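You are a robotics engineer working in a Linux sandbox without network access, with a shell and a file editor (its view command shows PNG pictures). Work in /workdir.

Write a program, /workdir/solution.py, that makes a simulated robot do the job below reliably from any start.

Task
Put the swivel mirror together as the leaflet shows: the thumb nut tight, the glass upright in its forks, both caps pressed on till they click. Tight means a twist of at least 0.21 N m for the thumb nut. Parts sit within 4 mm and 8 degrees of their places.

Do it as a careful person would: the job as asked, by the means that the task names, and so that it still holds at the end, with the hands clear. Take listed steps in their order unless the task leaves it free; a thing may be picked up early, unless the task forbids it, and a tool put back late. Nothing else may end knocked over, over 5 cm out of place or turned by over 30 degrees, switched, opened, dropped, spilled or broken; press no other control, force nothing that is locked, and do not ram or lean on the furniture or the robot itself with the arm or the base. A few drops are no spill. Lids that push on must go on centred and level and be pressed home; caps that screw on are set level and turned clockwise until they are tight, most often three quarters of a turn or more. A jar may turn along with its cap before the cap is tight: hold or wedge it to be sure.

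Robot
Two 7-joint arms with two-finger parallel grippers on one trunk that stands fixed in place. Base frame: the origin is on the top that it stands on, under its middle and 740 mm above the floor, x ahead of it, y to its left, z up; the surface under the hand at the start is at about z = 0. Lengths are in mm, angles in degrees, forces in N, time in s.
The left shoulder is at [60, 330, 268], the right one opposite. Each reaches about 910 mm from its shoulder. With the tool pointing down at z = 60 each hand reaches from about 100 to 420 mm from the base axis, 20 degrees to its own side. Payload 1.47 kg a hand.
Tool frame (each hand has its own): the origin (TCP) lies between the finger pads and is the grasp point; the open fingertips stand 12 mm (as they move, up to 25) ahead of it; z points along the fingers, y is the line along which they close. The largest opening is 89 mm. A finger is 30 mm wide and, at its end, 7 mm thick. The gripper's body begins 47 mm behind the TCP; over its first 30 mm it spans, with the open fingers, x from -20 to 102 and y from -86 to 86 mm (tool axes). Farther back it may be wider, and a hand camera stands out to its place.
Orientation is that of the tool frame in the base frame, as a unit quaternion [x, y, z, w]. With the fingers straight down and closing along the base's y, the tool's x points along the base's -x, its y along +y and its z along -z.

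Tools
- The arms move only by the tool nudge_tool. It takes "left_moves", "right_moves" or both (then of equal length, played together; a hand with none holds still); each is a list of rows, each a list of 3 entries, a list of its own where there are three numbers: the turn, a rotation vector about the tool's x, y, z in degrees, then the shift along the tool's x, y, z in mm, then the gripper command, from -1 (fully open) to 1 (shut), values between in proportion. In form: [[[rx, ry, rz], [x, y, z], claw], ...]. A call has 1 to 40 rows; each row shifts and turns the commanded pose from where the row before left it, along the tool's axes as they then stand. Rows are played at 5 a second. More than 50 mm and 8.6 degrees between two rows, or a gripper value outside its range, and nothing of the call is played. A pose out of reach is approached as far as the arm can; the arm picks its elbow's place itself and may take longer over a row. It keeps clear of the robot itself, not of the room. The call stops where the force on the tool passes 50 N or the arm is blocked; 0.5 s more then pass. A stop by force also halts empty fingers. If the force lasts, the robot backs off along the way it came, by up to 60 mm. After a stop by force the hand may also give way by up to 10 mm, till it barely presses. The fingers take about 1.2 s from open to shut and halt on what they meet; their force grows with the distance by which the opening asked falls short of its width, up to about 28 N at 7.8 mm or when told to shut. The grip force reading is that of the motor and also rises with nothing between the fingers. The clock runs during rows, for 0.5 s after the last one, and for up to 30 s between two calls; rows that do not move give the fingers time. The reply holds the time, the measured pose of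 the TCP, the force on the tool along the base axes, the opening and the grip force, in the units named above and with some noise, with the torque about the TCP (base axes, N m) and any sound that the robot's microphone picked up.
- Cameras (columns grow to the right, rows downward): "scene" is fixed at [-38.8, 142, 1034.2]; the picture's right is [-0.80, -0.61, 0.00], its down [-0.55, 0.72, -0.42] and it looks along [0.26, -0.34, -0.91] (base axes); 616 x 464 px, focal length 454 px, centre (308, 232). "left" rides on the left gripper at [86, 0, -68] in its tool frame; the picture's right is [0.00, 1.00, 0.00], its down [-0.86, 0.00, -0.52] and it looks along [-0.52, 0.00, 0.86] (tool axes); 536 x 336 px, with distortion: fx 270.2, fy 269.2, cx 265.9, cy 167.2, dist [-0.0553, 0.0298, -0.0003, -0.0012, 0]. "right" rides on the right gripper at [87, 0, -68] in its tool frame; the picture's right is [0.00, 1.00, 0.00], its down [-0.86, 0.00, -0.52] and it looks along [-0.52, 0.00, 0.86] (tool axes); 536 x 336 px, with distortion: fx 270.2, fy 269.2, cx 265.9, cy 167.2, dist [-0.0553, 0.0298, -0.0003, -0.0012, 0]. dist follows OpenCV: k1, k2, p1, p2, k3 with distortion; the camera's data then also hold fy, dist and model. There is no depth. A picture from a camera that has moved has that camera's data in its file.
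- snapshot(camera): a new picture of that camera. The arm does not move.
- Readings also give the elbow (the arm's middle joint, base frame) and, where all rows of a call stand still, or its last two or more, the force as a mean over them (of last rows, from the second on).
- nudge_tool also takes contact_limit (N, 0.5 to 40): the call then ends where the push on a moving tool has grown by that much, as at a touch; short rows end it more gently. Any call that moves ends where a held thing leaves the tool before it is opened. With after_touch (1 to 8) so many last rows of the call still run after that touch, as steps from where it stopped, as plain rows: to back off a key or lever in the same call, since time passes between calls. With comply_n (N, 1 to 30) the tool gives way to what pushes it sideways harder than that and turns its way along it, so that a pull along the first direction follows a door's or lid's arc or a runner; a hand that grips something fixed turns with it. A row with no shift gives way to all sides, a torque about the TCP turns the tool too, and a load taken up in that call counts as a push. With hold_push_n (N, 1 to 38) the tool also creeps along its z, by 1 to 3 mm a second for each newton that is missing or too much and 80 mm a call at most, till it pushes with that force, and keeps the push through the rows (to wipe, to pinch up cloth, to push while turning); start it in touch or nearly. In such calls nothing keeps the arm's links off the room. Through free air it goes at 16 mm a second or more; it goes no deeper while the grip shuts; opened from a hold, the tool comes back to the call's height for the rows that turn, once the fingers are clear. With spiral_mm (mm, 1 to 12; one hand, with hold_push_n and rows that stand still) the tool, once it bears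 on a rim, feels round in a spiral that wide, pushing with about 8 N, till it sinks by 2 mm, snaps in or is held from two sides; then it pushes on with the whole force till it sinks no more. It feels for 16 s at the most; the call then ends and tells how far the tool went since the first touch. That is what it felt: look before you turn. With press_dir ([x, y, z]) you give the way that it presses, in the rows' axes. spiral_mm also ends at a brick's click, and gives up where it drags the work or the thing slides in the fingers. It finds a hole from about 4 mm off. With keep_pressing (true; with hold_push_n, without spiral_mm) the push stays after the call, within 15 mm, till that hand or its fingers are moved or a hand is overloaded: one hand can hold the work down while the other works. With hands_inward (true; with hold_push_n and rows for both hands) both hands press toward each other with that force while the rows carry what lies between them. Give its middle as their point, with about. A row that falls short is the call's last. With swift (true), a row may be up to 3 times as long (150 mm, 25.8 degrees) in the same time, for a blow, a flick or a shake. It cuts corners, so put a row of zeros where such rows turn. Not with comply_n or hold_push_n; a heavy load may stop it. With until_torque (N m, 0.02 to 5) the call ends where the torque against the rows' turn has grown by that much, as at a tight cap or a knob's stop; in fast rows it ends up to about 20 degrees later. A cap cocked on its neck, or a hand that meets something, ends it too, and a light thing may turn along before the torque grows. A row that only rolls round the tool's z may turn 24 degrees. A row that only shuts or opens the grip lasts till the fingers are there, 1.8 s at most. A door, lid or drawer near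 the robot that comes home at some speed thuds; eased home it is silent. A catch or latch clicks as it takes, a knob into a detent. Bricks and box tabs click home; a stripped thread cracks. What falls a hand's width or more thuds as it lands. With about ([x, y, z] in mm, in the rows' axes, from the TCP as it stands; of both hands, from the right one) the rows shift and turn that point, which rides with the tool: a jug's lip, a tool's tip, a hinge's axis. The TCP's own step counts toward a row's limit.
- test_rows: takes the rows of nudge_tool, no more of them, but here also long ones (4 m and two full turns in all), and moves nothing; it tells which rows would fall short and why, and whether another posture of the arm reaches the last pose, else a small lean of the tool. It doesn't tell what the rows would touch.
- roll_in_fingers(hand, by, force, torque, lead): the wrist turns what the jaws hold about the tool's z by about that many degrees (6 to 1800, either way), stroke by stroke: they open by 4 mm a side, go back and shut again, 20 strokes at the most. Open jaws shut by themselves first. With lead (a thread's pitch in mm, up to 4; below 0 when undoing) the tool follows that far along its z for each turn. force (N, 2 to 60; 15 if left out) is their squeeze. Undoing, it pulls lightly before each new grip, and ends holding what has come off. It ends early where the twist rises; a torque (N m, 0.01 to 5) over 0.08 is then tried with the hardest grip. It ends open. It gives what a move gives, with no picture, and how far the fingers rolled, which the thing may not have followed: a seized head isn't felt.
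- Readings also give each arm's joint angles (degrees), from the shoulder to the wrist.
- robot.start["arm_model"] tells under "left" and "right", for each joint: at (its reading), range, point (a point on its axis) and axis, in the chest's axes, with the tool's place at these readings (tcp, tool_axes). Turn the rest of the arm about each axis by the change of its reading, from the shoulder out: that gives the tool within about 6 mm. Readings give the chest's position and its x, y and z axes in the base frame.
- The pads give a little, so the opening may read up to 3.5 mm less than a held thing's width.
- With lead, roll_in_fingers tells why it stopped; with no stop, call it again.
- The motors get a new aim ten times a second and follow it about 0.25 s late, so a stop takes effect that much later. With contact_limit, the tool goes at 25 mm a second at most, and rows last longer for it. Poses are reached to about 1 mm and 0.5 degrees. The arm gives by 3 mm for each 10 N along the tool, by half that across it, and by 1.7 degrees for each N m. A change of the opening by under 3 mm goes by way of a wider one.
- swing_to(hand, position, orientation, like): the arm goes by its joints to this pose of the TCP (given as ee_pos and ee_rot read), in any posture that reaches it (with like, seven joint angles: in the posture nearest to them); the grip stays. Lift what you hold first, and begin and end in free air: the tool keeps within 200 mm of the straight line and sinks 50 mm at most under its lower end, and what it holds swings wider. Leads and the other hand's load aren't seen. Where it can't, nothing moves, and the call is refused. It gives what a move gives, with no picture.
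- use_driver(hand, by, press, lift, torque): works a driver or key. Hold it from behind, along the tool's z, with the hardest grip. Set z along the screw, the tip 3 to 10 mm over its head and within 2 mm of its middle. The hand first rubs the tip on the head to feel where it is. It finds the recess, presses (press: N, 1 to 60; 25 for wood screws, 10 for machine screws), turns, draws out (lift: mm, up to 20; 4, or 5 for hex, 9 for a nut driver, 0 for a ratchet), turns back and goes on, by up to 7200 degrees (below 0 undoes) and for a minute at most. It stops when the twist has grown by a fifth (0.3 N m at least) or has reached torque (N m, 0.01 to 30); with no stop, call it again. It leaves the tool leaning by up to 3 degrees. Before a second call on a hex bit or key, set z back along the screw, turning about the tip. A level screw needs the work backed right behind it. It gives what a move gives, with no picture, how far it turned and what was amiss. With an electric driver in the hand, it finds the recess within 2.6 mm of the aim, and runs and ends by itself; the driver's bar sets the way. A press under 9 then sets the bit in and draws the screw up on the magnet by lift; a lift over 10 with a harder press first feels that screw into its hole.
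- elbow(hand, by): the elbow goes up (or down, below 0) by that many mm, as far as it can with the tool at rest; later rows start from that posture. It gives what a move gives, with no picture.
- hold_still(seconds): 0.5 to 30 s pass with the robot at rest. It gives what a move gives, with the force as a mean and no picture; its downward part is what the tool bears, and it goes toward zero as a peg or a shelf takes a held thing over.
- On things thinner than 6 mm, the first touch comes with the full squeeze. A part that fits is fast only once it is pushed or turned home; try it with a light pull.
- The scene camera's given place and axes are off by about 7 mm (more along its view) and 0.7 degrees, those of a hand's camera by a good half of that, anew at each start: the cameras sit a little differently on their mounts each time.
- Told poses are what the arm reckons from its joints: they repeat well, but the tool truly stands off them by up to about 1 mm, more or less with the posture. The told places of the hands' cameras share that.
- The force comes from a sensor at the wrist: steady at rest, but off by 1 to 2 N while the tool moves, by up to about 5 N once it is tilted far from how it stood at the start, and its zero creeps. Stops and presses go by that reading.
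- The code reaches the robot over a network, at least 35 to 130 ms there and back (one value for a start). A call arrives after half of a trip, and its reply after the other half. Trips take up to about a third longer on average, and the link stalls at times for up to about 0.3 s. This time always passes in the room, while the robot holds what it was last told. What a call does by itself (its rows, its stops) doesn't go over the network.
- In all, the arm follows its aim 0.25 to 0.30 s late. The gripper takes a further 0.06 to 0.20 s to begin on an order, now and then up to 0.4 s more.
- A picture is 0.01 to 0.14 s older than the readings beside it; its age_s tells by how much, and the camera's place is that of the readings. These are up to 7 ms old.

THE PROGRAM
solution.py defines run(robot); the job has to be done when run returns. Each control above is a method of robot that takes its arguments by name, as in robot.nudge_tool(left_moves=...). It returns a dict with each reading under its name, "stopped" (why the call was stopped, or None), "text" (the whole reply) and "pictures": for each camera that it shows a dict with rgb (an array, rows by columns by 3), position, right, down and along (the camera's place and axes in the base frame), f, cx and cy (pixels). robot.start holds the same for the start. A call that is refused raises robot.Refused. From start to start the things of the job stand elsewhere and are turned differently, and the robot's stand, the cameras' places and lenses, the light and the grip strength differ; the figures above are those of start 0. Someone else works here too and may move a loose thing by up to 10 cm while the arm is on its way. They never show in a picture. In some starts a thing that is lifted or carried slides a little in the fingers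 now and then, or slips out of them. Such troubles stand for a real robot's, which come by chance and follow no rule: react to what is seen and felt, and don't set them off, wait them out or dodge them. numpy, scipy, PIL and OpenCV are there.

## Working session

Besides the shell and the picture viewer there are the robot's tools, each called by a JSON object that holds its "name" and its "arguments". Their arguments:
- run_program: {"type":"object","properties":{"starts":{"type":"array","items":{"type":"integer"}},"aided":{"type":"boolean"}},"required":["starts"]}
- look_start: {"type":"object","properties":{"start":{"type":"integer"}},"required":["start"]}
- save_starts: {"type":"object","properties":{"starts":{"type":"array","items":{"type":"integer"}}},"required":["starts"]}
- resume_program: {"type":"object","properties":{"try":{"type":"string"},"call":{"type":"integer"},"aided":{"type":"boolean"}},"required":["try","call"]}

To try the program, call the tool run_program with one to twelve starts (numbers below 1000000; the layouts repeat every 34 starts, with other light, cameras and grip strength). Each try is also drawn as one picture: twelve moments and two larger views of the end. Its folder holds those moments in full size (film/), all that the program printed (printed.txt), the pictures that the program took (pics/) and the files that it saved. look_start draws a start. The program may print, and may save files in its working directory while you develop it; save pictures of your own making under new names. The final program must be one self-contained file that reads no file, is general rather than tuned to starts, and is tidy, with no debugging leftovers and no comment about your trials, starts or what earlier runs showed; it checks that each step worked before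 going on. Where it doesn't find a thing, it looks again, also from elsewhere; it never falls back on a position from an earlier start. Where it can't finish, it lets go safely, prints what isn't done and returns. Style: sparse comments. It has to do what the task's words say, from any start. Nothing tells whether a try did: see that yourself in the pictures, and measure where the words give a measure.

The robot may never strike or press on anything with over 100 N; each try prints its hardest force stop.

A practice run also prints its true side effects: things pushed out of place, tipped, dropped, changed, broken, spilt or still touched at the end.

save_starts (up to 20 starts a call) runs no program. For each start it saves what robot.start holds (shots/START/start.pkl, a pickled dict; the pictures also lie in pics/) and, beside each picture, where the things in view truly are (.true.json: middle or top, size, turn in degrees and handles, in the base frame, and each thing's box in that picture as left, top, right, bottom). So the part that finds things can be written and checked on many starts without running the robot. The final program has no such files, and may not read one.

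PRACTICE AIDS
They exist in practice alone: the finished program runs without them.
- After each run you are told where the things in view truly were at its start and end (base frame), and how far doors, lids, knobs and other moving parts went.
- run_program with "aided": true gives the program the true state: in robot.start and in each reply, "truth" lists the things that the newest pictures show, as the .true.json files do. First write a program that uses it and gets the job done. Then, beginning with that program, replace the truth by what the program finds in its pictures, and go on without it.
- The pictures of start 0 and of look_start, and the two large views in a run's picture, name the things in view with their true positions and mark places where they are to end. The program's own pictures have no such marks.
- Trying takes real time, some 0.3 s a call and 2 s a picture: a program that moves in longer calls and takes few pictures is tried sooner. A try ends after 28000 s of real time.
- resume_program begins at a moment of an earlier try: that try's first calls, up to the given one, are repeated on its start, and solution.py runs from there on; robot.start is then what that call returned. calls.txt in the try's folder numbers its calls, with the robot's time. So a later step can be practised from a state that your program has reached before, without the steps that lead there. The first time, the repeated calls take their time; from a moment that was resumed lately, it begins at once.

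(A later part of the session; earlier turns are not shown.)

```bash
cd /workdir && cat src/c_move.py src/d_parts.py
```

```text
# ---------------------------------------------------------------- moving

CRUISE = 135.0      # long moves pass over all loose parts, wherever they stand


def aim(yaw, tilt=0.0):
    """Tool axes with the camera on the side of yaw and the fingers tipped that way by tilt."""
    return turn(Z * yaw) @ turn(Y * -tilt) @ np.diag([1.0, -1.0, -1.0])


def sweep(stops, step):
    """Postures along the straight ways between the stops."""
    return np.vstack([np.linspace(a, b, int(np.abs(b - a).max() / step) + 2) for a, b in zip(stops, stops[1:])])


class Arm:
    def __init__(self, rig, name):
        start = rig.robot.start
        self.rig, self.name = rig, name
        self.chain = Chain(start["arm_model"][name], frame(start["chest position"], np.array(start["chest axes"]).T))
        self.side = np.sign(self.chain.shoulder[1])
        self.claw = -1.0
        self.load = None
        self.load_pose = None
        self.load_bias = None       # how the camera misjudges the load's pose
        self.aimed = self.pose
        self.way_out = None         # height and opening that free the hand from its work
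        self.shunned = []           # postures that gave trouble

    def read(self, what):
        return np.array(self.rig.state[f"{self.name}_{what}"], float)

    @property
    def pose(self):
        return frame(self.read("ee_pos"), Rotation.from_quat(self.read("ee_rot")).as_matrix())

    @property
    def posture(self):
        return self.read("joint angles")

    @property
    def opening(self):
        return float(self.read("opening"))

    @property
    def roll(self):
        """The last joint's angle, growing with turns about the tool's z."""
        return self.chain.sense * self.posture[6]

    @property
    def other(self):
        return next(arm for arm in self.rig.arms if arm is not self)

    def tool_balls(self, opening=None, part=None, part_pose=None):
        if opening is None:
            opening, part, part_pose = self.opening, self.load, self.load_pose
        balls = hand_balls(opening)
        if part is None:
            return balls
        held = np.array(part.kind.balls, float)
        return np.vstack([balls, np.c_[carry(part_pose, held[:, :3]), held[:, 3]]])

    def balls(self, postures, tool_balls):
        tools, centres, radii = self.chain.link_balls(postures)
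        ends = tool_balls[:, :3] @ tools[:, :3, :3].transpose(0, 2, 1) + tools[:, None, :3, 3]
        return np.concatenate([centres, ends], 1), np.r_[radii, tool_balls[:, 3]]

    def room(self, postures, tool_balls, solids, mind_other=False):
        """Least gap to the table, the solids and the robot itself, for each posture."""
        centres, radii = self.balls(postures, tool_balls)
        gaps = [(centres[..., 2] - radii).min(1) * 4 + 4,
                clearance(centres[:, 5:], radii[5:], solids),
                clearance(centres[:, 5:], radii[5:], MAST + self.other.chain.column()) - 6,
                clearance(centres[:, 5:], radii[5:], [] if mind_other else [self.other.chain.shoulder_sweep()]),
                clearance(centres[:, 9:], radii[9:], self.chain.column()) - 6,
                ball_gap(centres[:, 12:], radii[12:], centres[:, :6], radii[:6])]
        if mind_other:
            others, other_radii = self.other.balls(self.other.posture, self.other.tool_balls())
            gaps.append(ball_gap(centres, radii, others[:, 1:], other_radii[1:]) - 12)
        return np.minimum.reduce(gaps)

    def strain(self, postures):
        """A cost for postures near a limit, stretched or with the elbow swung out."""
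        spare = np.minimum(postures - self.chain.low, self.chain.high - postures)
        return ((np.maximum(0, 1 - spare / [25, 20, 20, 10, 20, 20, 30]) ** 2).sum(1) * 4
                + np.maximum(0, 1 - (postures[:, 3] - 23) / 35) ** 2 * 6
                + (np.abs(postures[:, 2]) + np.abs(postures[:, 4])) / 150 + np.abs(postures[:, 6]) / 600)

    def rate(self, goals, lift, tool_balls, solids):
        """For each goal: the cost of working at it and up to lift above it, and the posture up there."""
        goals = np.array(goals)
        costs, tops = np.full(len(goals), np.inf), np.zeros((len(goals), 7))
        ends = tool_balls[:, :3] @ goals[:, :3, :3].transpose(0, 2, 1) + goals[:, None, :3, 3]
        open_goals = ((clearance(ends, tool_balls[:, 3], solids + MAST) > 1)
                      & (norm(goals[:, :3, 3] - 247 * goals[:, :3, 2] - self.chain.shoulder) < 730))
        for swivel in (0, 40, -40, 85, -85):
            which = np.flatnonzero(open_goals & (costs > 3))
            if not len(which):
                break
            q = self.chain.elbow_up(goals[which]) + swivel * np.array([-0.8, 0, 1, 0, 0, 0, 0])
            cost = np.zeros(len(which))
            for height in np.linspace(0, lift, 3):
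                new, reached = self.chain.solve(raised(goals[which], height), q)
                reached &= (np.abs(new - q).max(1) < 50) | (height == 0)
                which, q, cost = which[reached], new[reached], cost[reached]
                if not len(which):
                    break
                gap = self.room(q, tool_balls, solids)
                cost = np.maximum(cost, np.where(gap > 1, self.strain(q) + 30 / np.clip(gap, 1, 30), np.inf))
            else:
                cost = cost + sum(3.0 * (np.abs(q - posture).max(1) < 25) for posture in self.shunned)
                better = cost < costs[which]
                costs[which[better]], tops[which[better]] = cost[better], q[better]
        return costs, tops

    def roll_range(self, solids):
        """How far the open hand can roll either way from here."""
        ends = []
        for end in (-165, 165):
            rolls = np.linspace(self.roll, end, 60)
            postures = np.c_[np.tile(self.posture[:6], (60, 1)), self.chain.sense * rolls]
            room = self.room(postures, hand_balls(45), solids, True)
            ends.append(rolls[np.cumprod(room >= min(10, room[0])).sum() - 1])
        return ends

    def play(self, rows, **options):
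        moves = [[[float(a) for a in spin_by], [float(a) for a in shift], self.claw] for spin_by, shift in rows]
        reply = self.rig.call("nudge_tool", **{f"{self.name}_moves": moves}, **options)
        for spin_by, shift in rows:
            self.aimed = self.aimed @ frame(shift, turn(spin_by))
        if reply["stopped"] or options.keys() & {"hold_push_n", "comply_n"} or norm((self.aimed - self.pose)[:3, 3]) > 4:
            self.aimed = self.pose
        return reply

    def line(self, goal, step=25.0, **options):
        """Moves the tool straight to the goal, step mm to a row."""
        pose = self.aimed
        twist, way = turn_of(pose[:3, :3].T @ goal[:3, :3]), goal[:3, 3] - pose[:3, 3]
        count = int(np.clip(math.ceil(max(norm(way) / step, norm(twist) / 7)), 1, 40))
        rows = [(twist / count, way / count @ pose[:3, :3] @ turn(twist * i / count)) for i in range(count)]
        return self.play(rows, **options)

    def trace(self, poses):
        """Takes the tool through closely spaced poses."""
        rows, pose = [], self.aimed
        for count, goal in enumerate(poses, 1):
            step = inv(pose) @ goal
            if norm(step[:3, 3]) > 22 or norm(turn_of(step[:3, :3])) > 6 or count == len(poses):
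                rows.append((turn_of(step[:3, :3]), step[:3, 3]))
                pose = goal
        for first in range(0, len(rows), 40):
            reply = self.play(rows[first:first + 40])
            if reply["stopped"]:
                break
        return reply

    def rise(self, by, step=25.0, **options):
        return self.line(raised(self.aimed, by), step, **options)

    def above(self, place):
        """How far the load is above the place."""
        return (self.pose @ self.load_pose - place)[2, 3]

    def ease(self, place, heights=(14, 8, 4, 0)):
        """Brings the load down to the place in stages, making up for what the joints fall short."""
        offset = np.zeros(3)
        for height in heights:
            stage = raised(place, height)
            if self.line(frame(offset) @ stage @ inv(self.load_pose), 8, contact_limit=6)["stopped"]:
                raise Trouble(f"the {self.load.name} touched something above its place")
            offset += (stage - self.pose @ self.load_pose)[:3, 3]

    def push(self, force, rows, **options):
        self.stay(rows, hold_push_n=force, press_dir=(-self.pose[2, :3]).tolist(), **options)

    def resists(self, way):
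        """Whether what the hand holds stays put under a light pull that way."""
        start = self.pose
        held = bool(self.line(frame(way * 5) @ self.aimed, 0.6, contact_limit=3)["stopped"])
        self.line(start, 2)
        return held

    def stay(self, rows=1, **options):
        return self.play([(np.zeros(3), np.zeros(3))] * rows, **options)

    def open_to(self, opening):
        self.claw = float(np.clip(1 - 2 * opening / FULL_OPENING, -1, 1))
        return self.stay()

    def back_out(self):
        """Goes straight up from the work; an empty hand lets go first."""
        if self.way_out:
            height, opening = self.way_out
            if self.load is None:
                self.open_to(opening)
            self.rise(max(height - self.pose[2, 3], 1), 10)
            self.way_out = None

    @cached_property
    def stations(self):
        """Easy postures all round the shoulder, with the tool pointing down."""
        goals = np.array([frame(self.chain.shoulder * (1, 1, 0) + turn(Z * way) @ (out, 0, height), aim(way))
                          for way in self.chain.sense * np.arange(-120, 76, 15)
                          for out in (260, 350, 450) for height in (240, 350, 470)])
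        postures, reached = self.chain.solve(goals, self.chain.elbow_up(goals))
        return postures[reached]

    def route(self, goal, solids, mind_other=True):
        """Postures from the present one to the goal, with clear ways between them; None if there are none."""
        ends, tool_balls = np.array([self.posture, goal]), self.tool_balls()
        tools = self.chain.forward(ends)[0]
        end_room = self.room(ends, tool_balls, solids, mind_other)
        if end_room[1] < 0:
            return None

        def lowest(poses):
            return (poses[:, 2, :3] @ tool_balls[:, :3].T - tool_balls[:, 3]).min(1) + poses[:, 2, 3]

        def clear(postures):
            poses = self.chain.forward(postures)[0]
            away = poses[:, None, :3, 3] - tools[:, :3, 3]
            floor = np.minimum(CRUISE, (lowest(tools) - 40 + norm(away[..., :2])).min(1))
            wanted = np.minimum(18, (np.minimum(end_room - 1, end_room * 0.7) + norm(away) * 0.07).min(1))
            return (lowest(poses) > floor) & (self.room(postures, tool_balls, solids, mind_other) > wanted)

        lifted = np.array([raised(tool, by) for by in (50, 100, 160, 250) for tool in tools])
        lifts, reached = self.chain.solve(lifted, np.tile(ends, (4, 1)))
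        stops = np.vstack([lifts[reached], self.stations + np.eye(7)[6] * ends[:, 6].mean()])
        stops = np.vstack([ends, stops[clear(stops)]])
        lengths = 12 + norm((stops[:, None] - stops) * (1, 1, 0.8, 0.8, 0.4, 0.4, 0.1))
        checked = set()
        for _ in range(600):
            before = dijkstra(lengths, indices=0, return_predecessors=True)[1]
            path = [1]
            while path[0] > 0:
                path.insert(0, before[path[0]])
            if path[0] < 0:
                return None
            for a, b in zip(path, path[1:]):
                if (a, b) not in checked and not clear(sweep(stops[[a, b]], 1.5)).all():
                    lengths[a, b] = lengths[b, a] = np.inf
                    # Ways like the blocked one are likely blocked too.
                    lengths[a] += norm(stops - stops[b]) < 40
                    lengths[:, b] += norm(stops - stops[a]) < 40
                    break
                checked.add((a, b))
            else:
                return stops[path]
        return None

    def swing(self, goal):
        """Goes straight in the joints, in pieces that bulge little from a straight line."""
        start = self.posture
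        if np.abs(goal - start).max() < 0.3:
            return
        first, middle, last = self.chain.forward(np.linspace(start, goal, 3))[0]
        bulge = middle[:3, 3] - (first[:3, 3] + last[:3, 3]) / 2
        if norm(bulge) > 90 or bulge[2] < -25:
            self.swing((start + goal) / 2)
            self.swing(goal)
            return
        try:
            reply = self.rig.call("swing_to", hand=self.name, position=last[:3, 3].tolist(), like=goal.tolist(),
                                  orientation=Rotation.from_matrix(last[:3, :3]).as_quat().tolist())
        except NoWay:
            reply = self.trace(self.chain.forward(sweep([start, goal], 0.4))[0])
        self.aimed = last
        if reply["stopped"] or norm(self.pose[:3, 3] - last[:3, 3]) > 12:
            self.aimed = self.pose
            raise Trouble(f"the {self.name} arm was held up on its way: {reply['stopped']}")

    def make_way(self, route, solids):
        """Moves aside if the other arm needs the room for its route."""
        centres, radii = self.other.balls(sweep(route, 6), self.other.tool_balls())
        rests = self.stations[self.chain.forward(self.stations)[0][:, 2, 3] > 300]
        rests = np.vstack([self.posture, rests[self.room(rests, self.tool_balls(), solids) > 15]])
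        own, own_radii = self.balls(rests, self.tool_balls())
        gaps = np.min([ball_gap(own[:, 1:], own_radii[1:], at, radii) for at in centres], 0)
        merits = (np.minimum(gaps, 50) * 3 + np.minimum(gaps, 110) + 30 * (np.arange(len(rests)) == 0)
                  - np.abs(rests - self.posture)[:, :4].max(1) / 5 - np.abs(rests[:, 0] + 15) / 4)
        for index in np.argsort(-merits)[:5]:
            aside = self.route(rests[index], solids) if index else []
            note('  make way', self.name, index, rests[index].round(), gaps[index], aside is not None, gaps.max()) if index or gaps[0] < 50 else 0  #D
            if aside is not None:
                self.follow(aside)
                return

    def follow(self, route):
        for posture in route[1:]:
            self.swing(posture)
            if norm(np.subtract(*self.chain.link_balls([self.posture, posture])[1])).max() > 120:
                raise NoWay(f"the {self.name} arm took another posture")

    def claim_route(self, goal, onward, solids):
        route = self.route(goal, solids, False)
        self.other.make_way(np.vstack([goal if route is None else route, onward]), solids)
        return self.route(goal, solids)

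    def travel(self, goal, solids, sink=0.0):
        """Goes to the posture, with room to sink that far from it."""
        below = self.chain.solve(raised(self.chain.forward(goal)[0], -sink), goal)[0]
        self.shunned.append(goal)
        route = self.claim_route(goal, below, solids)
        if route is None:
            # The arms may be in each other's way.
            self.make_way(self.other.stations[np.abs(self.other.stations[:, 0] - 30) < 5], solids)
            route = self.claim_route(goal, below, solids)
        if route is None:
            raise NoWay(f"the {self.name} arm has no clear way")
        self.follow(route)
        self.shunned.pop()


class Rig:
    """The robot's controls, with the newest readings."""

    def __init__(self, robot):
        self.robot, self.state = robot, robot.start
        self.arms = [Arm(self, name) for name in HANDS]
        self.clicks = 0

    def call(self, control, **arguments):
        try:
            self.state = getattr(self.robot, control)(**arguments)
        except self.robot.Refused as refusal:
            raise NoWay(f"{control} was refused: {refusal}") from None
        self.clicks += bool(re.search(r"heard:.*(snap|click)", self.state["text"]))
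        for arm in self.arms:
            part = arm.load
            if part is not None and arm.opening < part.kind.width / 2:
                arm.load = None
                part.lose(arm.pose[:3, 3])
                raise Trouble(f"the {part.name} slipped out of the {arm.name} hand")
        return self.state

    def settle(self, seconds=0.5):
        return self.call("hold_still", seconds=seconds)

    @property
    def body(self):
        return MAST + [solid for arm in self.arms for solid in arm.chain.column()]


# ---------------------------------------------------------------- the things on the table

TABLE, PALE, PINK, WOOD, GOLD, DARK = range(6)
ROD_TOP, POST_SPAN, POST_LENGTH, THREAD_PITCH = 124.0, 74.0, 115.0, 1.25


@dataclass(eq=False)
class Kind:
    """Shapes are given standing upright on z = 0, long side along x."""
    name: str
    colour: int
    solids: list
    marks: tuple = ()           # holes and flat faces whose outlines show
    is_round: bool = True
    width: float = 0.0          # between the fingers
    low: float = 0.0            # height of the fingertips on it
    yaws: tuple = tuple(range(0, 360, 15))
    tilts: tuple = (0, 15, 30, 42, 55, -15, -32)
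    balls: tuple = ()           # its bulk when carried
    lying: np.ndarray = None    # its pose after falling over

    @property
    def height(self):
        return max(solid.corners[:, 2].max() for solid in self.solids)


def hoop(radius, count):
    return [(radius * math.cos(a), radius * math.sin(a)) for a in np.arange(count) * 2 * math.pi / count]


def prong(side, z0, z1):
    arc = [(8 * math.sin(a), side * 8 * math.cos(a), z) for a in np.linspace(-1.12, 1.12, 13) for z in (z0, z1)]
    return Solid(frame((0, side * 5.5, (z0 + z1) / 2)), (5.5, 2, (z1 - z0) / 2), False, np.array(arc))


def on_side(radius, length):
    return frame((-length / 2, 0, radius), turn(Y * 90))


FOOT = Kind("foot", PALE, [lathe((61.3, 7.6), (12, 18)), drum(4, 18, ROD_TOP)])
DISH = Kind("dish", PINK, [lathe((49.8, 0), (54.1, 15))], (lathe((4.3, 18)),), width=24, low=6.5, tilts=(42, 55),
            balls=[(x, y, 12, 11) for x, y in [(0, 0), *hoop(22, 6), *hoop(44, 16)]])
SLEEVE = Kind("sleeve", PALE, [drum(11, 0, 60)], (lathe((4.3, 60)),), width=22, low=30,
              balls=[(0, 0, z, 12) for z in (12, 30, 50)], lying=on_side(11, 60))
BAR = Kind("cross bar", PINK, [box(175.6, 22, 0, 16)],
           (lathe((4.4, 16)), *(box(6.5, 12.5, 16, 16, x) for x in (-POST_SPAN, POST_SPAN))),
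           is_round=False, width=22, low=3, yaws=(0, 180), balls=[(x, 0, 11, 11) for x in range(-80, 81, 16)])
NUT = Kind("thumb nut", GOLD, [drum(14.7, 4, 15)], (lathe((4.1, 15)), lathe((14.7, 15))), width=28.5, low=2.5,
           balls=[(0, 0, 15, 15)], lying=on_side(14, 19))
POST = Kind("post", PALE, [drum(8, 15, 94), box(6, 12, 0, 15), *(prong(s, 94, POST_LENGTH) for s in (-1, 1))],
            tuple(prong(s, POST_LENGTH, POST_LENGTH) for s in (-1, 1)), is_round=False, width=16, low=66,
            balls=[(0, 0, z, 9) for z in range(9, 110, 11)], lying=on_side(8, POST_LENGTH))
GLASS = Kind("glass", PINK,
             [lathe((57.4, -7), (60, -4.2), (60, 4.2), (57.4, 7)).at(frame(Z * 60, turn(X * 90))),
              *(drum(3, 65, 83).at(frame(Z * 60, turn(Y * side))) for side in (-90, 90))],
             is_round=False, width=14, low=92, yaws=(0, 180),
             balls=[(x, 0, 60 + z, 9) for x, z in hoop(52, 24) + hoop(26, 8)]
             + [(x, 0, 60, 5) for x in (-79, -68, 68, 79)])
CAP = Kind("cap", GOLD, [lathe((11, 0), (11, 14), (10.3, 16.7), (8.4, 19.2), (5.5, 20.9), (1.9, 21.9))],
           width=23, low=3, balls=[(0, 0, 12, 12)], lying=on_side(11.5, 22))
POST_HOLDER = Kind("post holder", WOOD, [box(120, 50, 0, 18)], is_round=False)
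GLASS_HOLDER = Kind("glass holder", WOOD, [box(108, 44, 0, 30)], is_round=False)
LEAFLET = Kind("leaflet", PALE, [box(420, 6, 0, 325).at(frame((0, -94, 0), turn(X * -35.5)))], is_round=False)


class Thing:
    """Its pose is None while unknown; it goes along with the thing that it is on."""

    def __init__(self, kind, on=None, local=None):
        self.kind, self.name, self.on, self.local = kind, kind.name, on, local
        self.lost = on is None
        self.leeway = 0.0       # grows each time it seemed to have moved but had not

    @property
    def pose(self):
        if self.on is None or self.local is None:
            return self.local
        return None if self.on.pose is None else self.on.pose @ self.local

    @pose.setter
    def pose(self, pose):
        self.local = pose if self.on is None else inv(self.on.pose) @ pose

    @property
    def root(self):
        return self if self.on is None else self.on.root

    def lose(self, near):
        self.on, self.local, self.lost = None, frame(near * (1, 1, 0)), True

    def rests_on(self, base):
        return self.on is not None and (self.on is base or self.on.rests_on(base))

    @property
    def solids(self):
        pose = self.pose
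        return [] if pose is None else [solid.at(pose) for solid in self.kind.solids]

    @property
    def shapes(self):
        return self.solids + [mark.at(self.pose) for mark in self.kind.marks]
```

```bash
cd /workdir && cat src/e_view.py src/f_table.py
```

```text
# ---------------------------------------------------------------- pictures

def log_colour(rgb):
    red, green, blue = np.log(cv2.GaussianBlur(rgb.astype(np.float32), (0, 0), 0.6) + 12).transpose(2, 0, 1)
    return np.dstack([red - green, blue - green, green])


def told_pose(picture):
    axes = np.array([picture[key] for key in ("right", "down", "along")], float).T
    return frame(picture["position"], Rotation.from_matrix(axes).as_matrix())


def finger_solids(opening):
    tip, pad = tip_reach(opening), opening / 2
    return [solid for side in (-1, 1) for solid in (box(33, 12, tip - 40, tip + 2, y=side * (pad + 4.3)),
                                                    box(33, 20, tip - 60, tip - 20, y=side * (pad + 9)),
                                                    box(33, 50, -90, tip - 42, y=side * (pad + 24)))]


class Camera:
    def __init__(self, picture, tool):
        self.focal = np.array([picture["f"], picture.get("fy", picture["f"])], float)
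        self.centre = np.array([picture["cx"], picture["cy"]], float)
        self.dist = np.array(picture.get("dist", np.zeros(5)), float)
        self.size = np.array(picture["rgb"].shape[1::-1])
        self.told = self.mount = inv(tool) @ told_pose(picture)
        self.table = None

    def learn_table(self, pictures):
        """The table top is the bluest large surface; colours are judged against it."""
        colours = np.vstack([log_colour(rgb)[::4, ::4].reshape(-1, 3) for rgb in pictures])
        colours = colours[colours[:, 2] > np.median(colours[:, 2]) - 0.35]
        blueness = colours[:, 1] - colours[:, 0]
        self.table = np.median(colours[blueness > np.percentile(blueness, 60)], 0)


class View:
    """What a hand's camera shows, or would show, from one pose of the tool."""

    def __init__(self, camera, tool, opening, rgb=None, load=()):
        self.camera, self.tool, self.opening, self.rgb = camera, tool, opening, rgb
        self.in_hand = [solid.at(tool) for solid in (*finger_solids(opening), *load)]

    @property
    def pose(self):
        return self.tool @ self.camera.mount

    @cached_property
    def classes(self):
        red, blue, light = (log_colour(self.rgb) - self.camera.table).transpose(2, 0, 1)
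        depth, hue = np.hypot(red, blue), np.degrees(np.arctan2(-blue, red))
        return np.select([(depth > 0.22) & (np.abs(hue) < 28), (depth > 0.27) & (hue > 57) & (hue < 100),
                          (depth > 0.3) & (hue > 28) & (hue < 100), (light < -0.6) & (depth > 0.06), depth < 0.085],
                         [PINK, GOLD, WOOD, DARK, TABLE], PALE).astype(np.uint8)

    @cached_property
    def tones(self):
        mix = np.array([[0.2, 0.3, 0.1], [1, -1, 0], [0, -1, 1]], np.float32)
        return cv2.GaussianBlur(self.rgb.astype(np.float32), (0, 0), 0.6) @ mix.T

    def local(self, points):
        pose = self.pose
        return (points - pose[:3, 3]) @ pose[:3, :3]

    def project(self, points):
        local = self.local(points)
        x, y = np.moveaxis(local[..., :2] / np.maximum(local[..., 2:], 5), -1, 0)
        k1, k2, p1, p2, k3 = self.camera.dist
        r = np.minimum(x * x + y * y, 2.0)
        scale = 1 + r * (k1 + r * (k2 + r * k3)) + 2 * (p1 * y + p2 * x)
        return np.stack([x * scale + p2 * r, y * scale + p1 * r], -1) * self.camera.focal + self.camera.centre

    def at_height(self, pixels, height):
        flat = (np.array(pixels, float).reshape(-1, 1, 2) - self.camera.centre) / self.camera.focal
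        flat = cv2.undistortPoints(flat, np.eye(3), self.camera.dist)[:, 0]
        rays, eye = np.c_[flat, np.ones(len(flat))] @ self.pose[:3, :3].T, self.pose[:3, 3]
        return eye + rays * ((height - eye[2]) / np.minimum(rays[:, 2:], -0.05))

    def sees(self, points, solids=()):
        """Which points are in the picture and not behind the fingers or the solids."""
        pixels = self.project(points)
        seen = (pixels > 3).all(1) & (pixels < self.camera.size - 4).all(1) & (self.local(points)[:, 2] > 20)
        for solid in (*self.in_hand, *solids):
            if seen.any():
                seen[seen] = ~solid.hides(points[seen], self.pose[:3, 3])
        return seen

    def classes_at(self, points):
        seen, found = self.sees(points), np.full(len(points), -1)
        columns, rows = np.rint(self.project(points[seen])).astype(int).T
        found[seen] = self.classes[rows, columns]
        return found

    def blobs(self, colour):
        mask = cv2.morphologyEx((self.classes == colour).astype(np.uint8), cv2.MORPH_OPEN, np.ones((3, 3)))
        count, labels, stats, _ = cv2.connectedComponentsWithStats(mask)
        for label, (left, top, width, height, _) in enumerate(stats[1:], 1):
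            yield np.argwhere(labels[top:top + height, left:left + width] == label)[:, ::-1] + (left, top)

    def overlap(self, solid, colour):
        """How well the colour fills the solid's outline, how much table is round it, and the weight of this."""
        hull = cv2.convexHull(self.project(solid.corners).astype(np.float32))[:, 0]
        area = cv2.contourArea(hull)
        rim = int(np.clip(math.sqrt(area) * 0.35, 4, 25))
        (left, top), (right, bottom) = np.clip([hull.min(0) - rim, hull.max(0) + rim + 2], 0, self.camera.size).astype(int)
        if area < 4 or right <= left or bottom <= top:
            return 0.0, 0.0, 0.0
        classes = self.classes[top:bottom, left:right]
        fine = np.zeros((3 * (bottom - top), 3 * (right - left)), np.uint8)
        cv2.fillConvexPoly(fine, np.rint((hull - (left, top)) * 3 + 1).astype(np.int32), 1)
        inside = np.ascontiguousarray(fine[1::3, 1::3])
        within = np.bincount(classes[inside > 0], minlength=6)
        around = np.bincount(classes[cv2.dilate(inside, np.ones((2 * rim + 1,) * 2, np.uint8)) > inside], minlength=6)
        known = 0.7 * (within[colour] + within[TABLE]) + 0.3 * (within.sum() - within[DARK])
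        return (within[colour] / max(known + around[colour], 1), around[TABLE] / max(around.sum() - around[DARK], 1),
                known / math.sqrt(area))

    def outline(self, shape, solids):
        """Visible points on the shape's outline, with their outward directions in the picture."""
        local = self.local(shape.corners)
        if local[:, 2].min() < 5:
            return np.zeros((0, 3)), np.zeros((0, 2))
        flat = local[:, :2] / local[:, 2:] * self.camera.focal
        order = cv2.convexHull(flat.astype(np.float32), returnPoints=False)[:, 0]
        order = np.r_[order, order[0]]
        run = np.r_[0, np.cumsum(norm(np.diff(flat[order], axis=0)))]
        stops = np.arange(1, run[-1] - 0.1, 3.0)
        points, nexts = (np.stack([np.interp(at, run, axis) for axis in shape.corners[order].T], 1)
                         for at in (stops, stops + 0.1))
        seen = self.sees(points, [solid for solid in solids if not np.allclose(solid.pose, shape.pose)])
        along = unit(self.project(nexts[seen]) - self.project(points[seen]))
        return points[seen], along[:, ::-1] * (1, -1)

    def finger_outline(self):
        """The same for the wide open fingers."""
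        tip, pad = 10.8, 44.45
        lines = [((15, pad + 2.5, tip), (15, pad + 5.5, tip), Z),
                 ((10, pad - 0.55, tip - 1), (-10, pad - 0.55, tip - 1), -Y),
                 ((-15, pad + 0.2, tip - 6), (-15, pad + 0.2, tip - 30), -Y),
                 ((15, pad + 7.6, tip - 2), (15, pad + 7.6, tip - 14), Y)]
        points, normals = [], []
        for (first, last, out), side in product(lines, ((1, 1, 1), (1, -1, 1))):
            line = np.linspace(first, last, 8)
            pixels, beside = (self.project(carry(self.tool, p * side)) for p in (line, line + out))
            normal = unit(pixels[-1] - pixels[0])[::-1] * (1, -1)
            points.append(carry(self.tool, line * side))
            normals += [normal * np.sign(normal @ (beside[0] - pixels[0]))] * 8
        return np.vstack(points), np.array(normals)

    def finger_shift(self, brightest):
        """Roughly how far the camera sits from where it is thought to, going by the dark fingers."""
        points, normals = self.finger_outline()
        across = np.arange(-13, 13.1, 0.65)
        shifts = np.array(list(product(across, across, np.arange(-21, 21.1, 1.5))))
        pixels = self.project(points - (shifts @ self.pose[:3, :3].T)[:, None])
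        outside, inside = (np.clip(np.rint(pixels + normals * by), 0, self.camera.size - 1).astype(int).T for by in (2, -2))
        light = np.log(brightest.max(2) + 12.0)
        contrast = np.clip(light[outside[1], outside[0]] - light[inside[1], inside[0]], 0, 0.7)
        return shifts[contrast.sum(0).argmax()]

    def edges(self, points, normals, reach):
        """How far along its normal the best edge near each point lies, and whether there is one."""
        steps = np.arange(-reach - 1, reach + 1.01, 0.5)
        samples = (self.project(points)[:, None] + steps[:, None] * normals[:, None]).astype(np.float32)
        profile = cv2.remap(self.tones, samples[..., 0], samples[..., 1], cv2.INTER_CUBIC,
                            borderMode=cv2.BORDER_REPLICATE)
        slope = norm(profile[:, 2:] - profile[:, :-2])
        before, here, after = slope[:, :-2], slope[:, 1:-1], slope[:, 2:]
        merit = np.where((here >= before) & (here > after), here / (1 + (steps[2:-2] / reach) ** 2), 0)
        best = np.arange(len(points)), merit.argmax(1)
        between = (after[best] - before[best]) / np.maximum(2 * here[best] - before[best] - after[best], 1e-6) / 4
        return steps[2:-2][best[1]] + np.clip(between, -0.25, 0.25), merit[best] > 2.5

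    def leverage(self, points, normals, pivot):
        """Pixels that the points move along their normals for each mm and degree about the pivot."""
        pixels = self.project(points)
        shifts = np.stack([((self.project(points + 0.1 * axis) - pixels) * normals).sum(1) * 10
                           for axis in pivot[:3, :3].T], 1)
        return np.hstack([shifts, np.radians(np.cross(carry(inv(pivot), points), shifts))])


def twist(values):
    return frame(values[:3], turn(values[3:]))


def robust_step(rows, offsets, weights, values, spreads, scale):
    """Least squares step that discounts outliers and keeps the values within about their spreads."""
    step = np.zeros(len(values))
    for _ in range(6):
        weighted = rows.T * weights / (1 + ((offsets - rows @ step) / scale) ** 2)
        step = np.linalg.solve(weighted @ rows + np.diag(spreads ** -2), weighted @ offsets - values / spreads ** 2)
    return step


# ---------------------------------------------------------------- finding and measuring

def best_of(pairs):
    return max(pairs, key=lambda pair: pair[0])[1]


def score(kind, pose, views):
    """How well the pictures agree that such a thing stands there on the bare table, 0 to 1."""
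    body = kind.solids[0].at(pose)
    fill, bare, weight = np.array([view.overlap(body, kind.colour) for view in views]).T
    total = weight.sum() + 2
    return fill @ weight / total * min(1.0, bare @ weight / total / 0.35)


def rim_share(pose, views):
    """How much of the upper rim of a glass at that pose looks pink."""
    rim = carry(pose, [(x, 0, 60 + z) for x, z in hoop(58, 48) if z > 0])
    classes = np.concatenate([view.classes_at(rim) for view in views])
    return (classes == PINK).sum() / ((classes >= 0).sum() + 1)


def climb(kind, pose, views):
    """The best scoring pose nearby."""
    best, size = score(kind, pose, views), max(kind.solids[0].half)
    moves = [(X, 0), (-X, 0), (Y, 0), (-Y, 0)]
    if not kind.is_round or lean(pose[:3, 2]) > 45:
        moves += [(0 * X, 80 / size), (0 * X, -80 / size)]
    step = size / 4
    while step > 0.6 + size / 120:
        middle = frame(kind.solids[0].at(pose).pose[:3, 3])
        trials = [middle @ frame(way * step, turn(Z * yaw * step)) @ inv(middle) @ pose for way, yaw in moves]
        scores = [score(kind, trial, views) for trial in trials]
        if max(scores) > best:
            best, pose = max(scores), trials[np.argmax(scores)]
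        else:
            step /= 2
    return best, pose


def guesses(kind, rest, views):
    """Poses that would explain patches of the kind's colour."""
    body = kind.solids[0].at(rest)
    for view in views:
        for blob in view.blobs(kind.colour):
            spots = view.at_height(blob[::len(blob) // 300 + 1], body.pose[2, 3])
            along = np.linalg.eigh(np.cov(spots[:, :2].T))[1][:, 1]
            pose = frame(spots.mean(0), turn(Z * heading(along))) @ frame(-body.pose[:3, 3]) @ rest
            pixels = view.project(kind.solids[0].at(pose).corners).astype(np.float32)
            if 0.2 * len(blob) < cv2.contourArea(cv2.convexHull(pixels)) * 0.4 < 1.8 * len(blob):
                yield pose


def leaflet_guesses(views):
    """The leaflet is where there are small pink patches on paper."""
    spots = []
    for view in views:
        paper = cv2.blur((view.classes == PALE).astype(np.float32), (41, 41))
        middles = [blob.mean(0).astype(int) for blob in view.blobs(PINK)]
        spots += [view.at_height(at, 130)[0] for at in middles if paper[at[1], at[0]] > 0.7]
    for (x, y), yaw in product([(0, 0), *hoop(70, 4)] if spots else [], range(0, 360, 30)):
        yield frame(np.median(spots, 0) + (x, y, -130), turn(Z * yaw))


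def matches(kind, poses, views, count=3):
    """The best few distinct places among the guessed poses, as (score, pose)."""
    chosen = []
    for first, pose in sorted(((score(kind, pose, views), pose) for pose in poses), key=lambda m: -m[0]):
        if first > 0.2 and len(chosen) < count and all(norm(pose[:3, 3] - p[:3, 3]) > 20 for _, p in chosen):
            chosen.append(climb(kind, pose, views))
    return chosen


FLAT = (5, 5, 0.7, 0, 0, 5)


def align(groups, views, solids, spread=FLAT, pivot=None, reach=6.0, calibrate=False):
    """Moves the first thing of each group till the group's outlines lie on the pictures' edges.

    The spread tells how far it may be off, in mm and degrees about the pivot.
    Returns the share of the outlines that then has an edge.
    """
    cameras = list(dict.fromkeys(view.camera for view in views)) if calibrate else []
    poses, mounts = [group[0].pose for group in groups], [camera.mount for camera in cameras]
    pivots = [frame(pose[:3, 3]) if pivot is None else pivot for pose in poses]
    spreads = np.r_[[*spread] * len(groups) + [4, 4, 4, 0.6, 0.6, 0.6] * len(cameras), 0.3] + 1e-4
    for index, (group, pose) in enumerate(zip(groups, poses)):
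        if all(thing.kind.is_round for thing in group) and lean(pose[:3, 2]) < 45:
            spreads[6 * index + 5] = 1e-4
    values = np.zeros(len(spreads))
    for span in (reach, reach * 0.7, max(reach * 0.4, 2), 1.5, 1.5):
        rows, offsets, weights = [], [], []
        for view in views:
            outlines = [(index, view.outline(shape, solids + [s for thing in group for s in thing.solids]))
                        for index, group in enumerate(groups) for member in group for shape in member.shapes]
            for index, (points, normals) in outlines + [(None, view.finger_outline()) for _ in cameras[:1]]:
                if not len(points):
                    continue
                block = np.zeros((len(points), len(groups) + len(cameras), 6))
                if index is not None:
                    block[:, index] = view.leverage(points, normals, pivots[index] @ frame(values[6 * index:][:3]))
                if calibrate:
                    block[:, len(groups) + cameras.index(view.camera)] = -view.leverage(points, normals, view.pose)
                # The last unknown is by how much blur makes outlines look wider.
                rows.append(np.c_[block.reshape(len(points), -1), np.full(len(points), index is not None)])
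                offset, found = view.edges(points, normals, span)
                offsets.append(offset)
                weights.append(found)
        if sum(map(len, rows)) < 12:
            return 0.0
        rows, offsets, weights = np.vstack(rows), np.concatenate(offsets), np.concatenate(weights)
        step = robust_step(rows, offsets, weights, values, spreads, span / 3)
        values += step
        changes = [twist(v) for v in values[:-1].reshape(-1, 6)]
        for group, pose, about, change in zip(groups, poses, pivots, changes):
            group[0].pose = about @ change @ inv(about) @ pose
        for camera, mount, change in zip(cameras, mounts, changes[len(groups):]):
            camera.mount = mount @ change
    return float(np.mean(weights & (np.abs(offsets - rows @ step) < 1)))


class Table:
    """What stands where."""

    def __init__(self, robot_body):
        self.robot_body = robot_body
        self.foot, self.dish, self.sleeve, self.bar, self.nut, self.leaflet = map(
            Thing, (FOOT, DISH, SLEEVE, BAR, NUT, LEAFLET))
        self.holders = [Thing(POST_HOLDER), Thing(GLASS_HOLDER)]
        self.posts = [Thing(POST, self.holders[0], frame((x, 0, 3))) for x in (-32, 32)]
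        self.glass = Thing(GLASS, self.holders[1], frame(Z * 4))
        self.caps = [Thing(CAP), Thing(CAP)]
        self.parts = [self.dish, self.sleeve, self.bar, self.nut, *self.posts, self.glass, *self.caps]
        self.things = [self.foot, *self.holders, self.leaflet, *self.parts]
        self.wall = []
        self.spots = np.zeros((0, 3))

    def solids(self, *skipped):
        return self.wall + [solid for thing in self.things if thing not in skipped for solid in thing.solids]

    def pile(self, base):
        return [base] + [thing for thing in self.things if thing.rests_on(base)]

    def is_workable(self, pose):
        return norm(pose[:3, 3]) < 1100 and clearance(pose[None, :3, 3] + Z * 5, 0, self.robot_body) > 0

    def find(self, things, views):
        """Gives those of the things a new pose that the pictures show; the others are lost."""
        def showing(thing):
            covered = thing is self.foot and self.dish.on is thing
            return (DISH, self.dish.local[2, 3]) if covered else (thing.kind, 0)

        found = []
        for kind, height in dict.fromkeys(map(showing, things)):
            poses = leaflet_guesses(views) if kind is LEAFLET else guesses(kind, frame(Z * height), views)
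            for value, pose in matches(kind, filter(self.is_workable, poses), views, 4 if kind is CAP else 3):
                if kind is not LEAFLET:
                    value = 0.6 * value + 0.4 * align([[Thing(kind, local=pose)]], views, self.robot_body, reach=4)
                if value > 0.45:
                    bonus = rim_share(raised(pose, 4), views) if kind is GLASS_HOLDER else 0.05 * (kind is NUT)
                    found.append((value + bonus, pose, kind, height))
        for thing in things:
            thing.lost = True
        for value, pose, kind, height in sorted(found, key=lambda match: -match[0]):
            thing = next((t for t in things if t.lost and showing(t) == (kind, height)), None)
            others = self.solids(*(t for t in self.things if t.root.lost))
            if thing and clearance(kind.solids[0].at(pose).pose[None, :3, 3], 0, others) > 3:
                if thing is self.foot and thing.pose is not None:
                    pose = frame(pose[:3, 3], thing.pose[:3, :3])
                thing.pose, thing.lost = raised(pose, -height), False
                note('found', thing.name, value, 'next', max([v for v, p, k, _ in found if (k is kind) != (norm((p - pose)[:3, 3]) < 20)] or [0]), pose[:3, 3], heading(pose[:3, 0]))  #D

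    @staticmethod
    def best_turn(thing, pivot, axis, points, views):
        """The pose, turned about the pivot's axis, in which the most of a pink thing's points look pink."""
        poses = [pivot @ spin(axis * angle) @ inv(pivot) @ thing.pose for angle in range(-90, 90)]
        classes = np.hstack([view.classes_at(np.vstack([carry(pose, points) for pose in poses])).reshape(180, -1)
                             for view in views])
        votes = 2 * (classes == PINK).sum(1) - (classes >= 0).sum(1)
        return poses[np.argmax(sum(np.roll(votes, by) for by in range(-3, 4)))]

    def find_top(self, views, shoulders):
        """Notes where the table top is bare, and the wall along its edge behind the leaflet."""
        grid = np.stack(np.meshgrid(np.arange(-300, 1000, 10.0), np.arange(-1000, 1000, 10.0), [0.0]), -1)[:, :, 0]
        classes = np.array([view.classes_at(grid.reshape(-1, 3)) for view in views])
        votes, voters = (m.sum(0).reshape(grid.shape[:2]) for m in (classes == TABLE, classes >= 0))
        self.spots = grid[cv2.erode(np.uint8(votes * 2 > voters), np.ones((15, 15)), borderValue=0) > 0]
        top = grid[cv2.morphologyEx(np.uint8(votes > 0), cv2.MORPH_OPEN, np.ones((9, 9))) > 0]
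        if self.leaflet.pose is not None and len(top):
            yaw = heading(self.leaflet.pose[:3, 1])
            yaw += wrap(cv2.minAreaRect(top[:, :2].astype(np.float32))[2] - yaw, 90)
            way = turn(Z * yaw) @ X
            back = (self.leaflet.solids[0].corners @ way).max()
            self.wall = [wall(yaw, max(back + 10, (shoulders @ way).max() + ELBOW_ROOM))]
```

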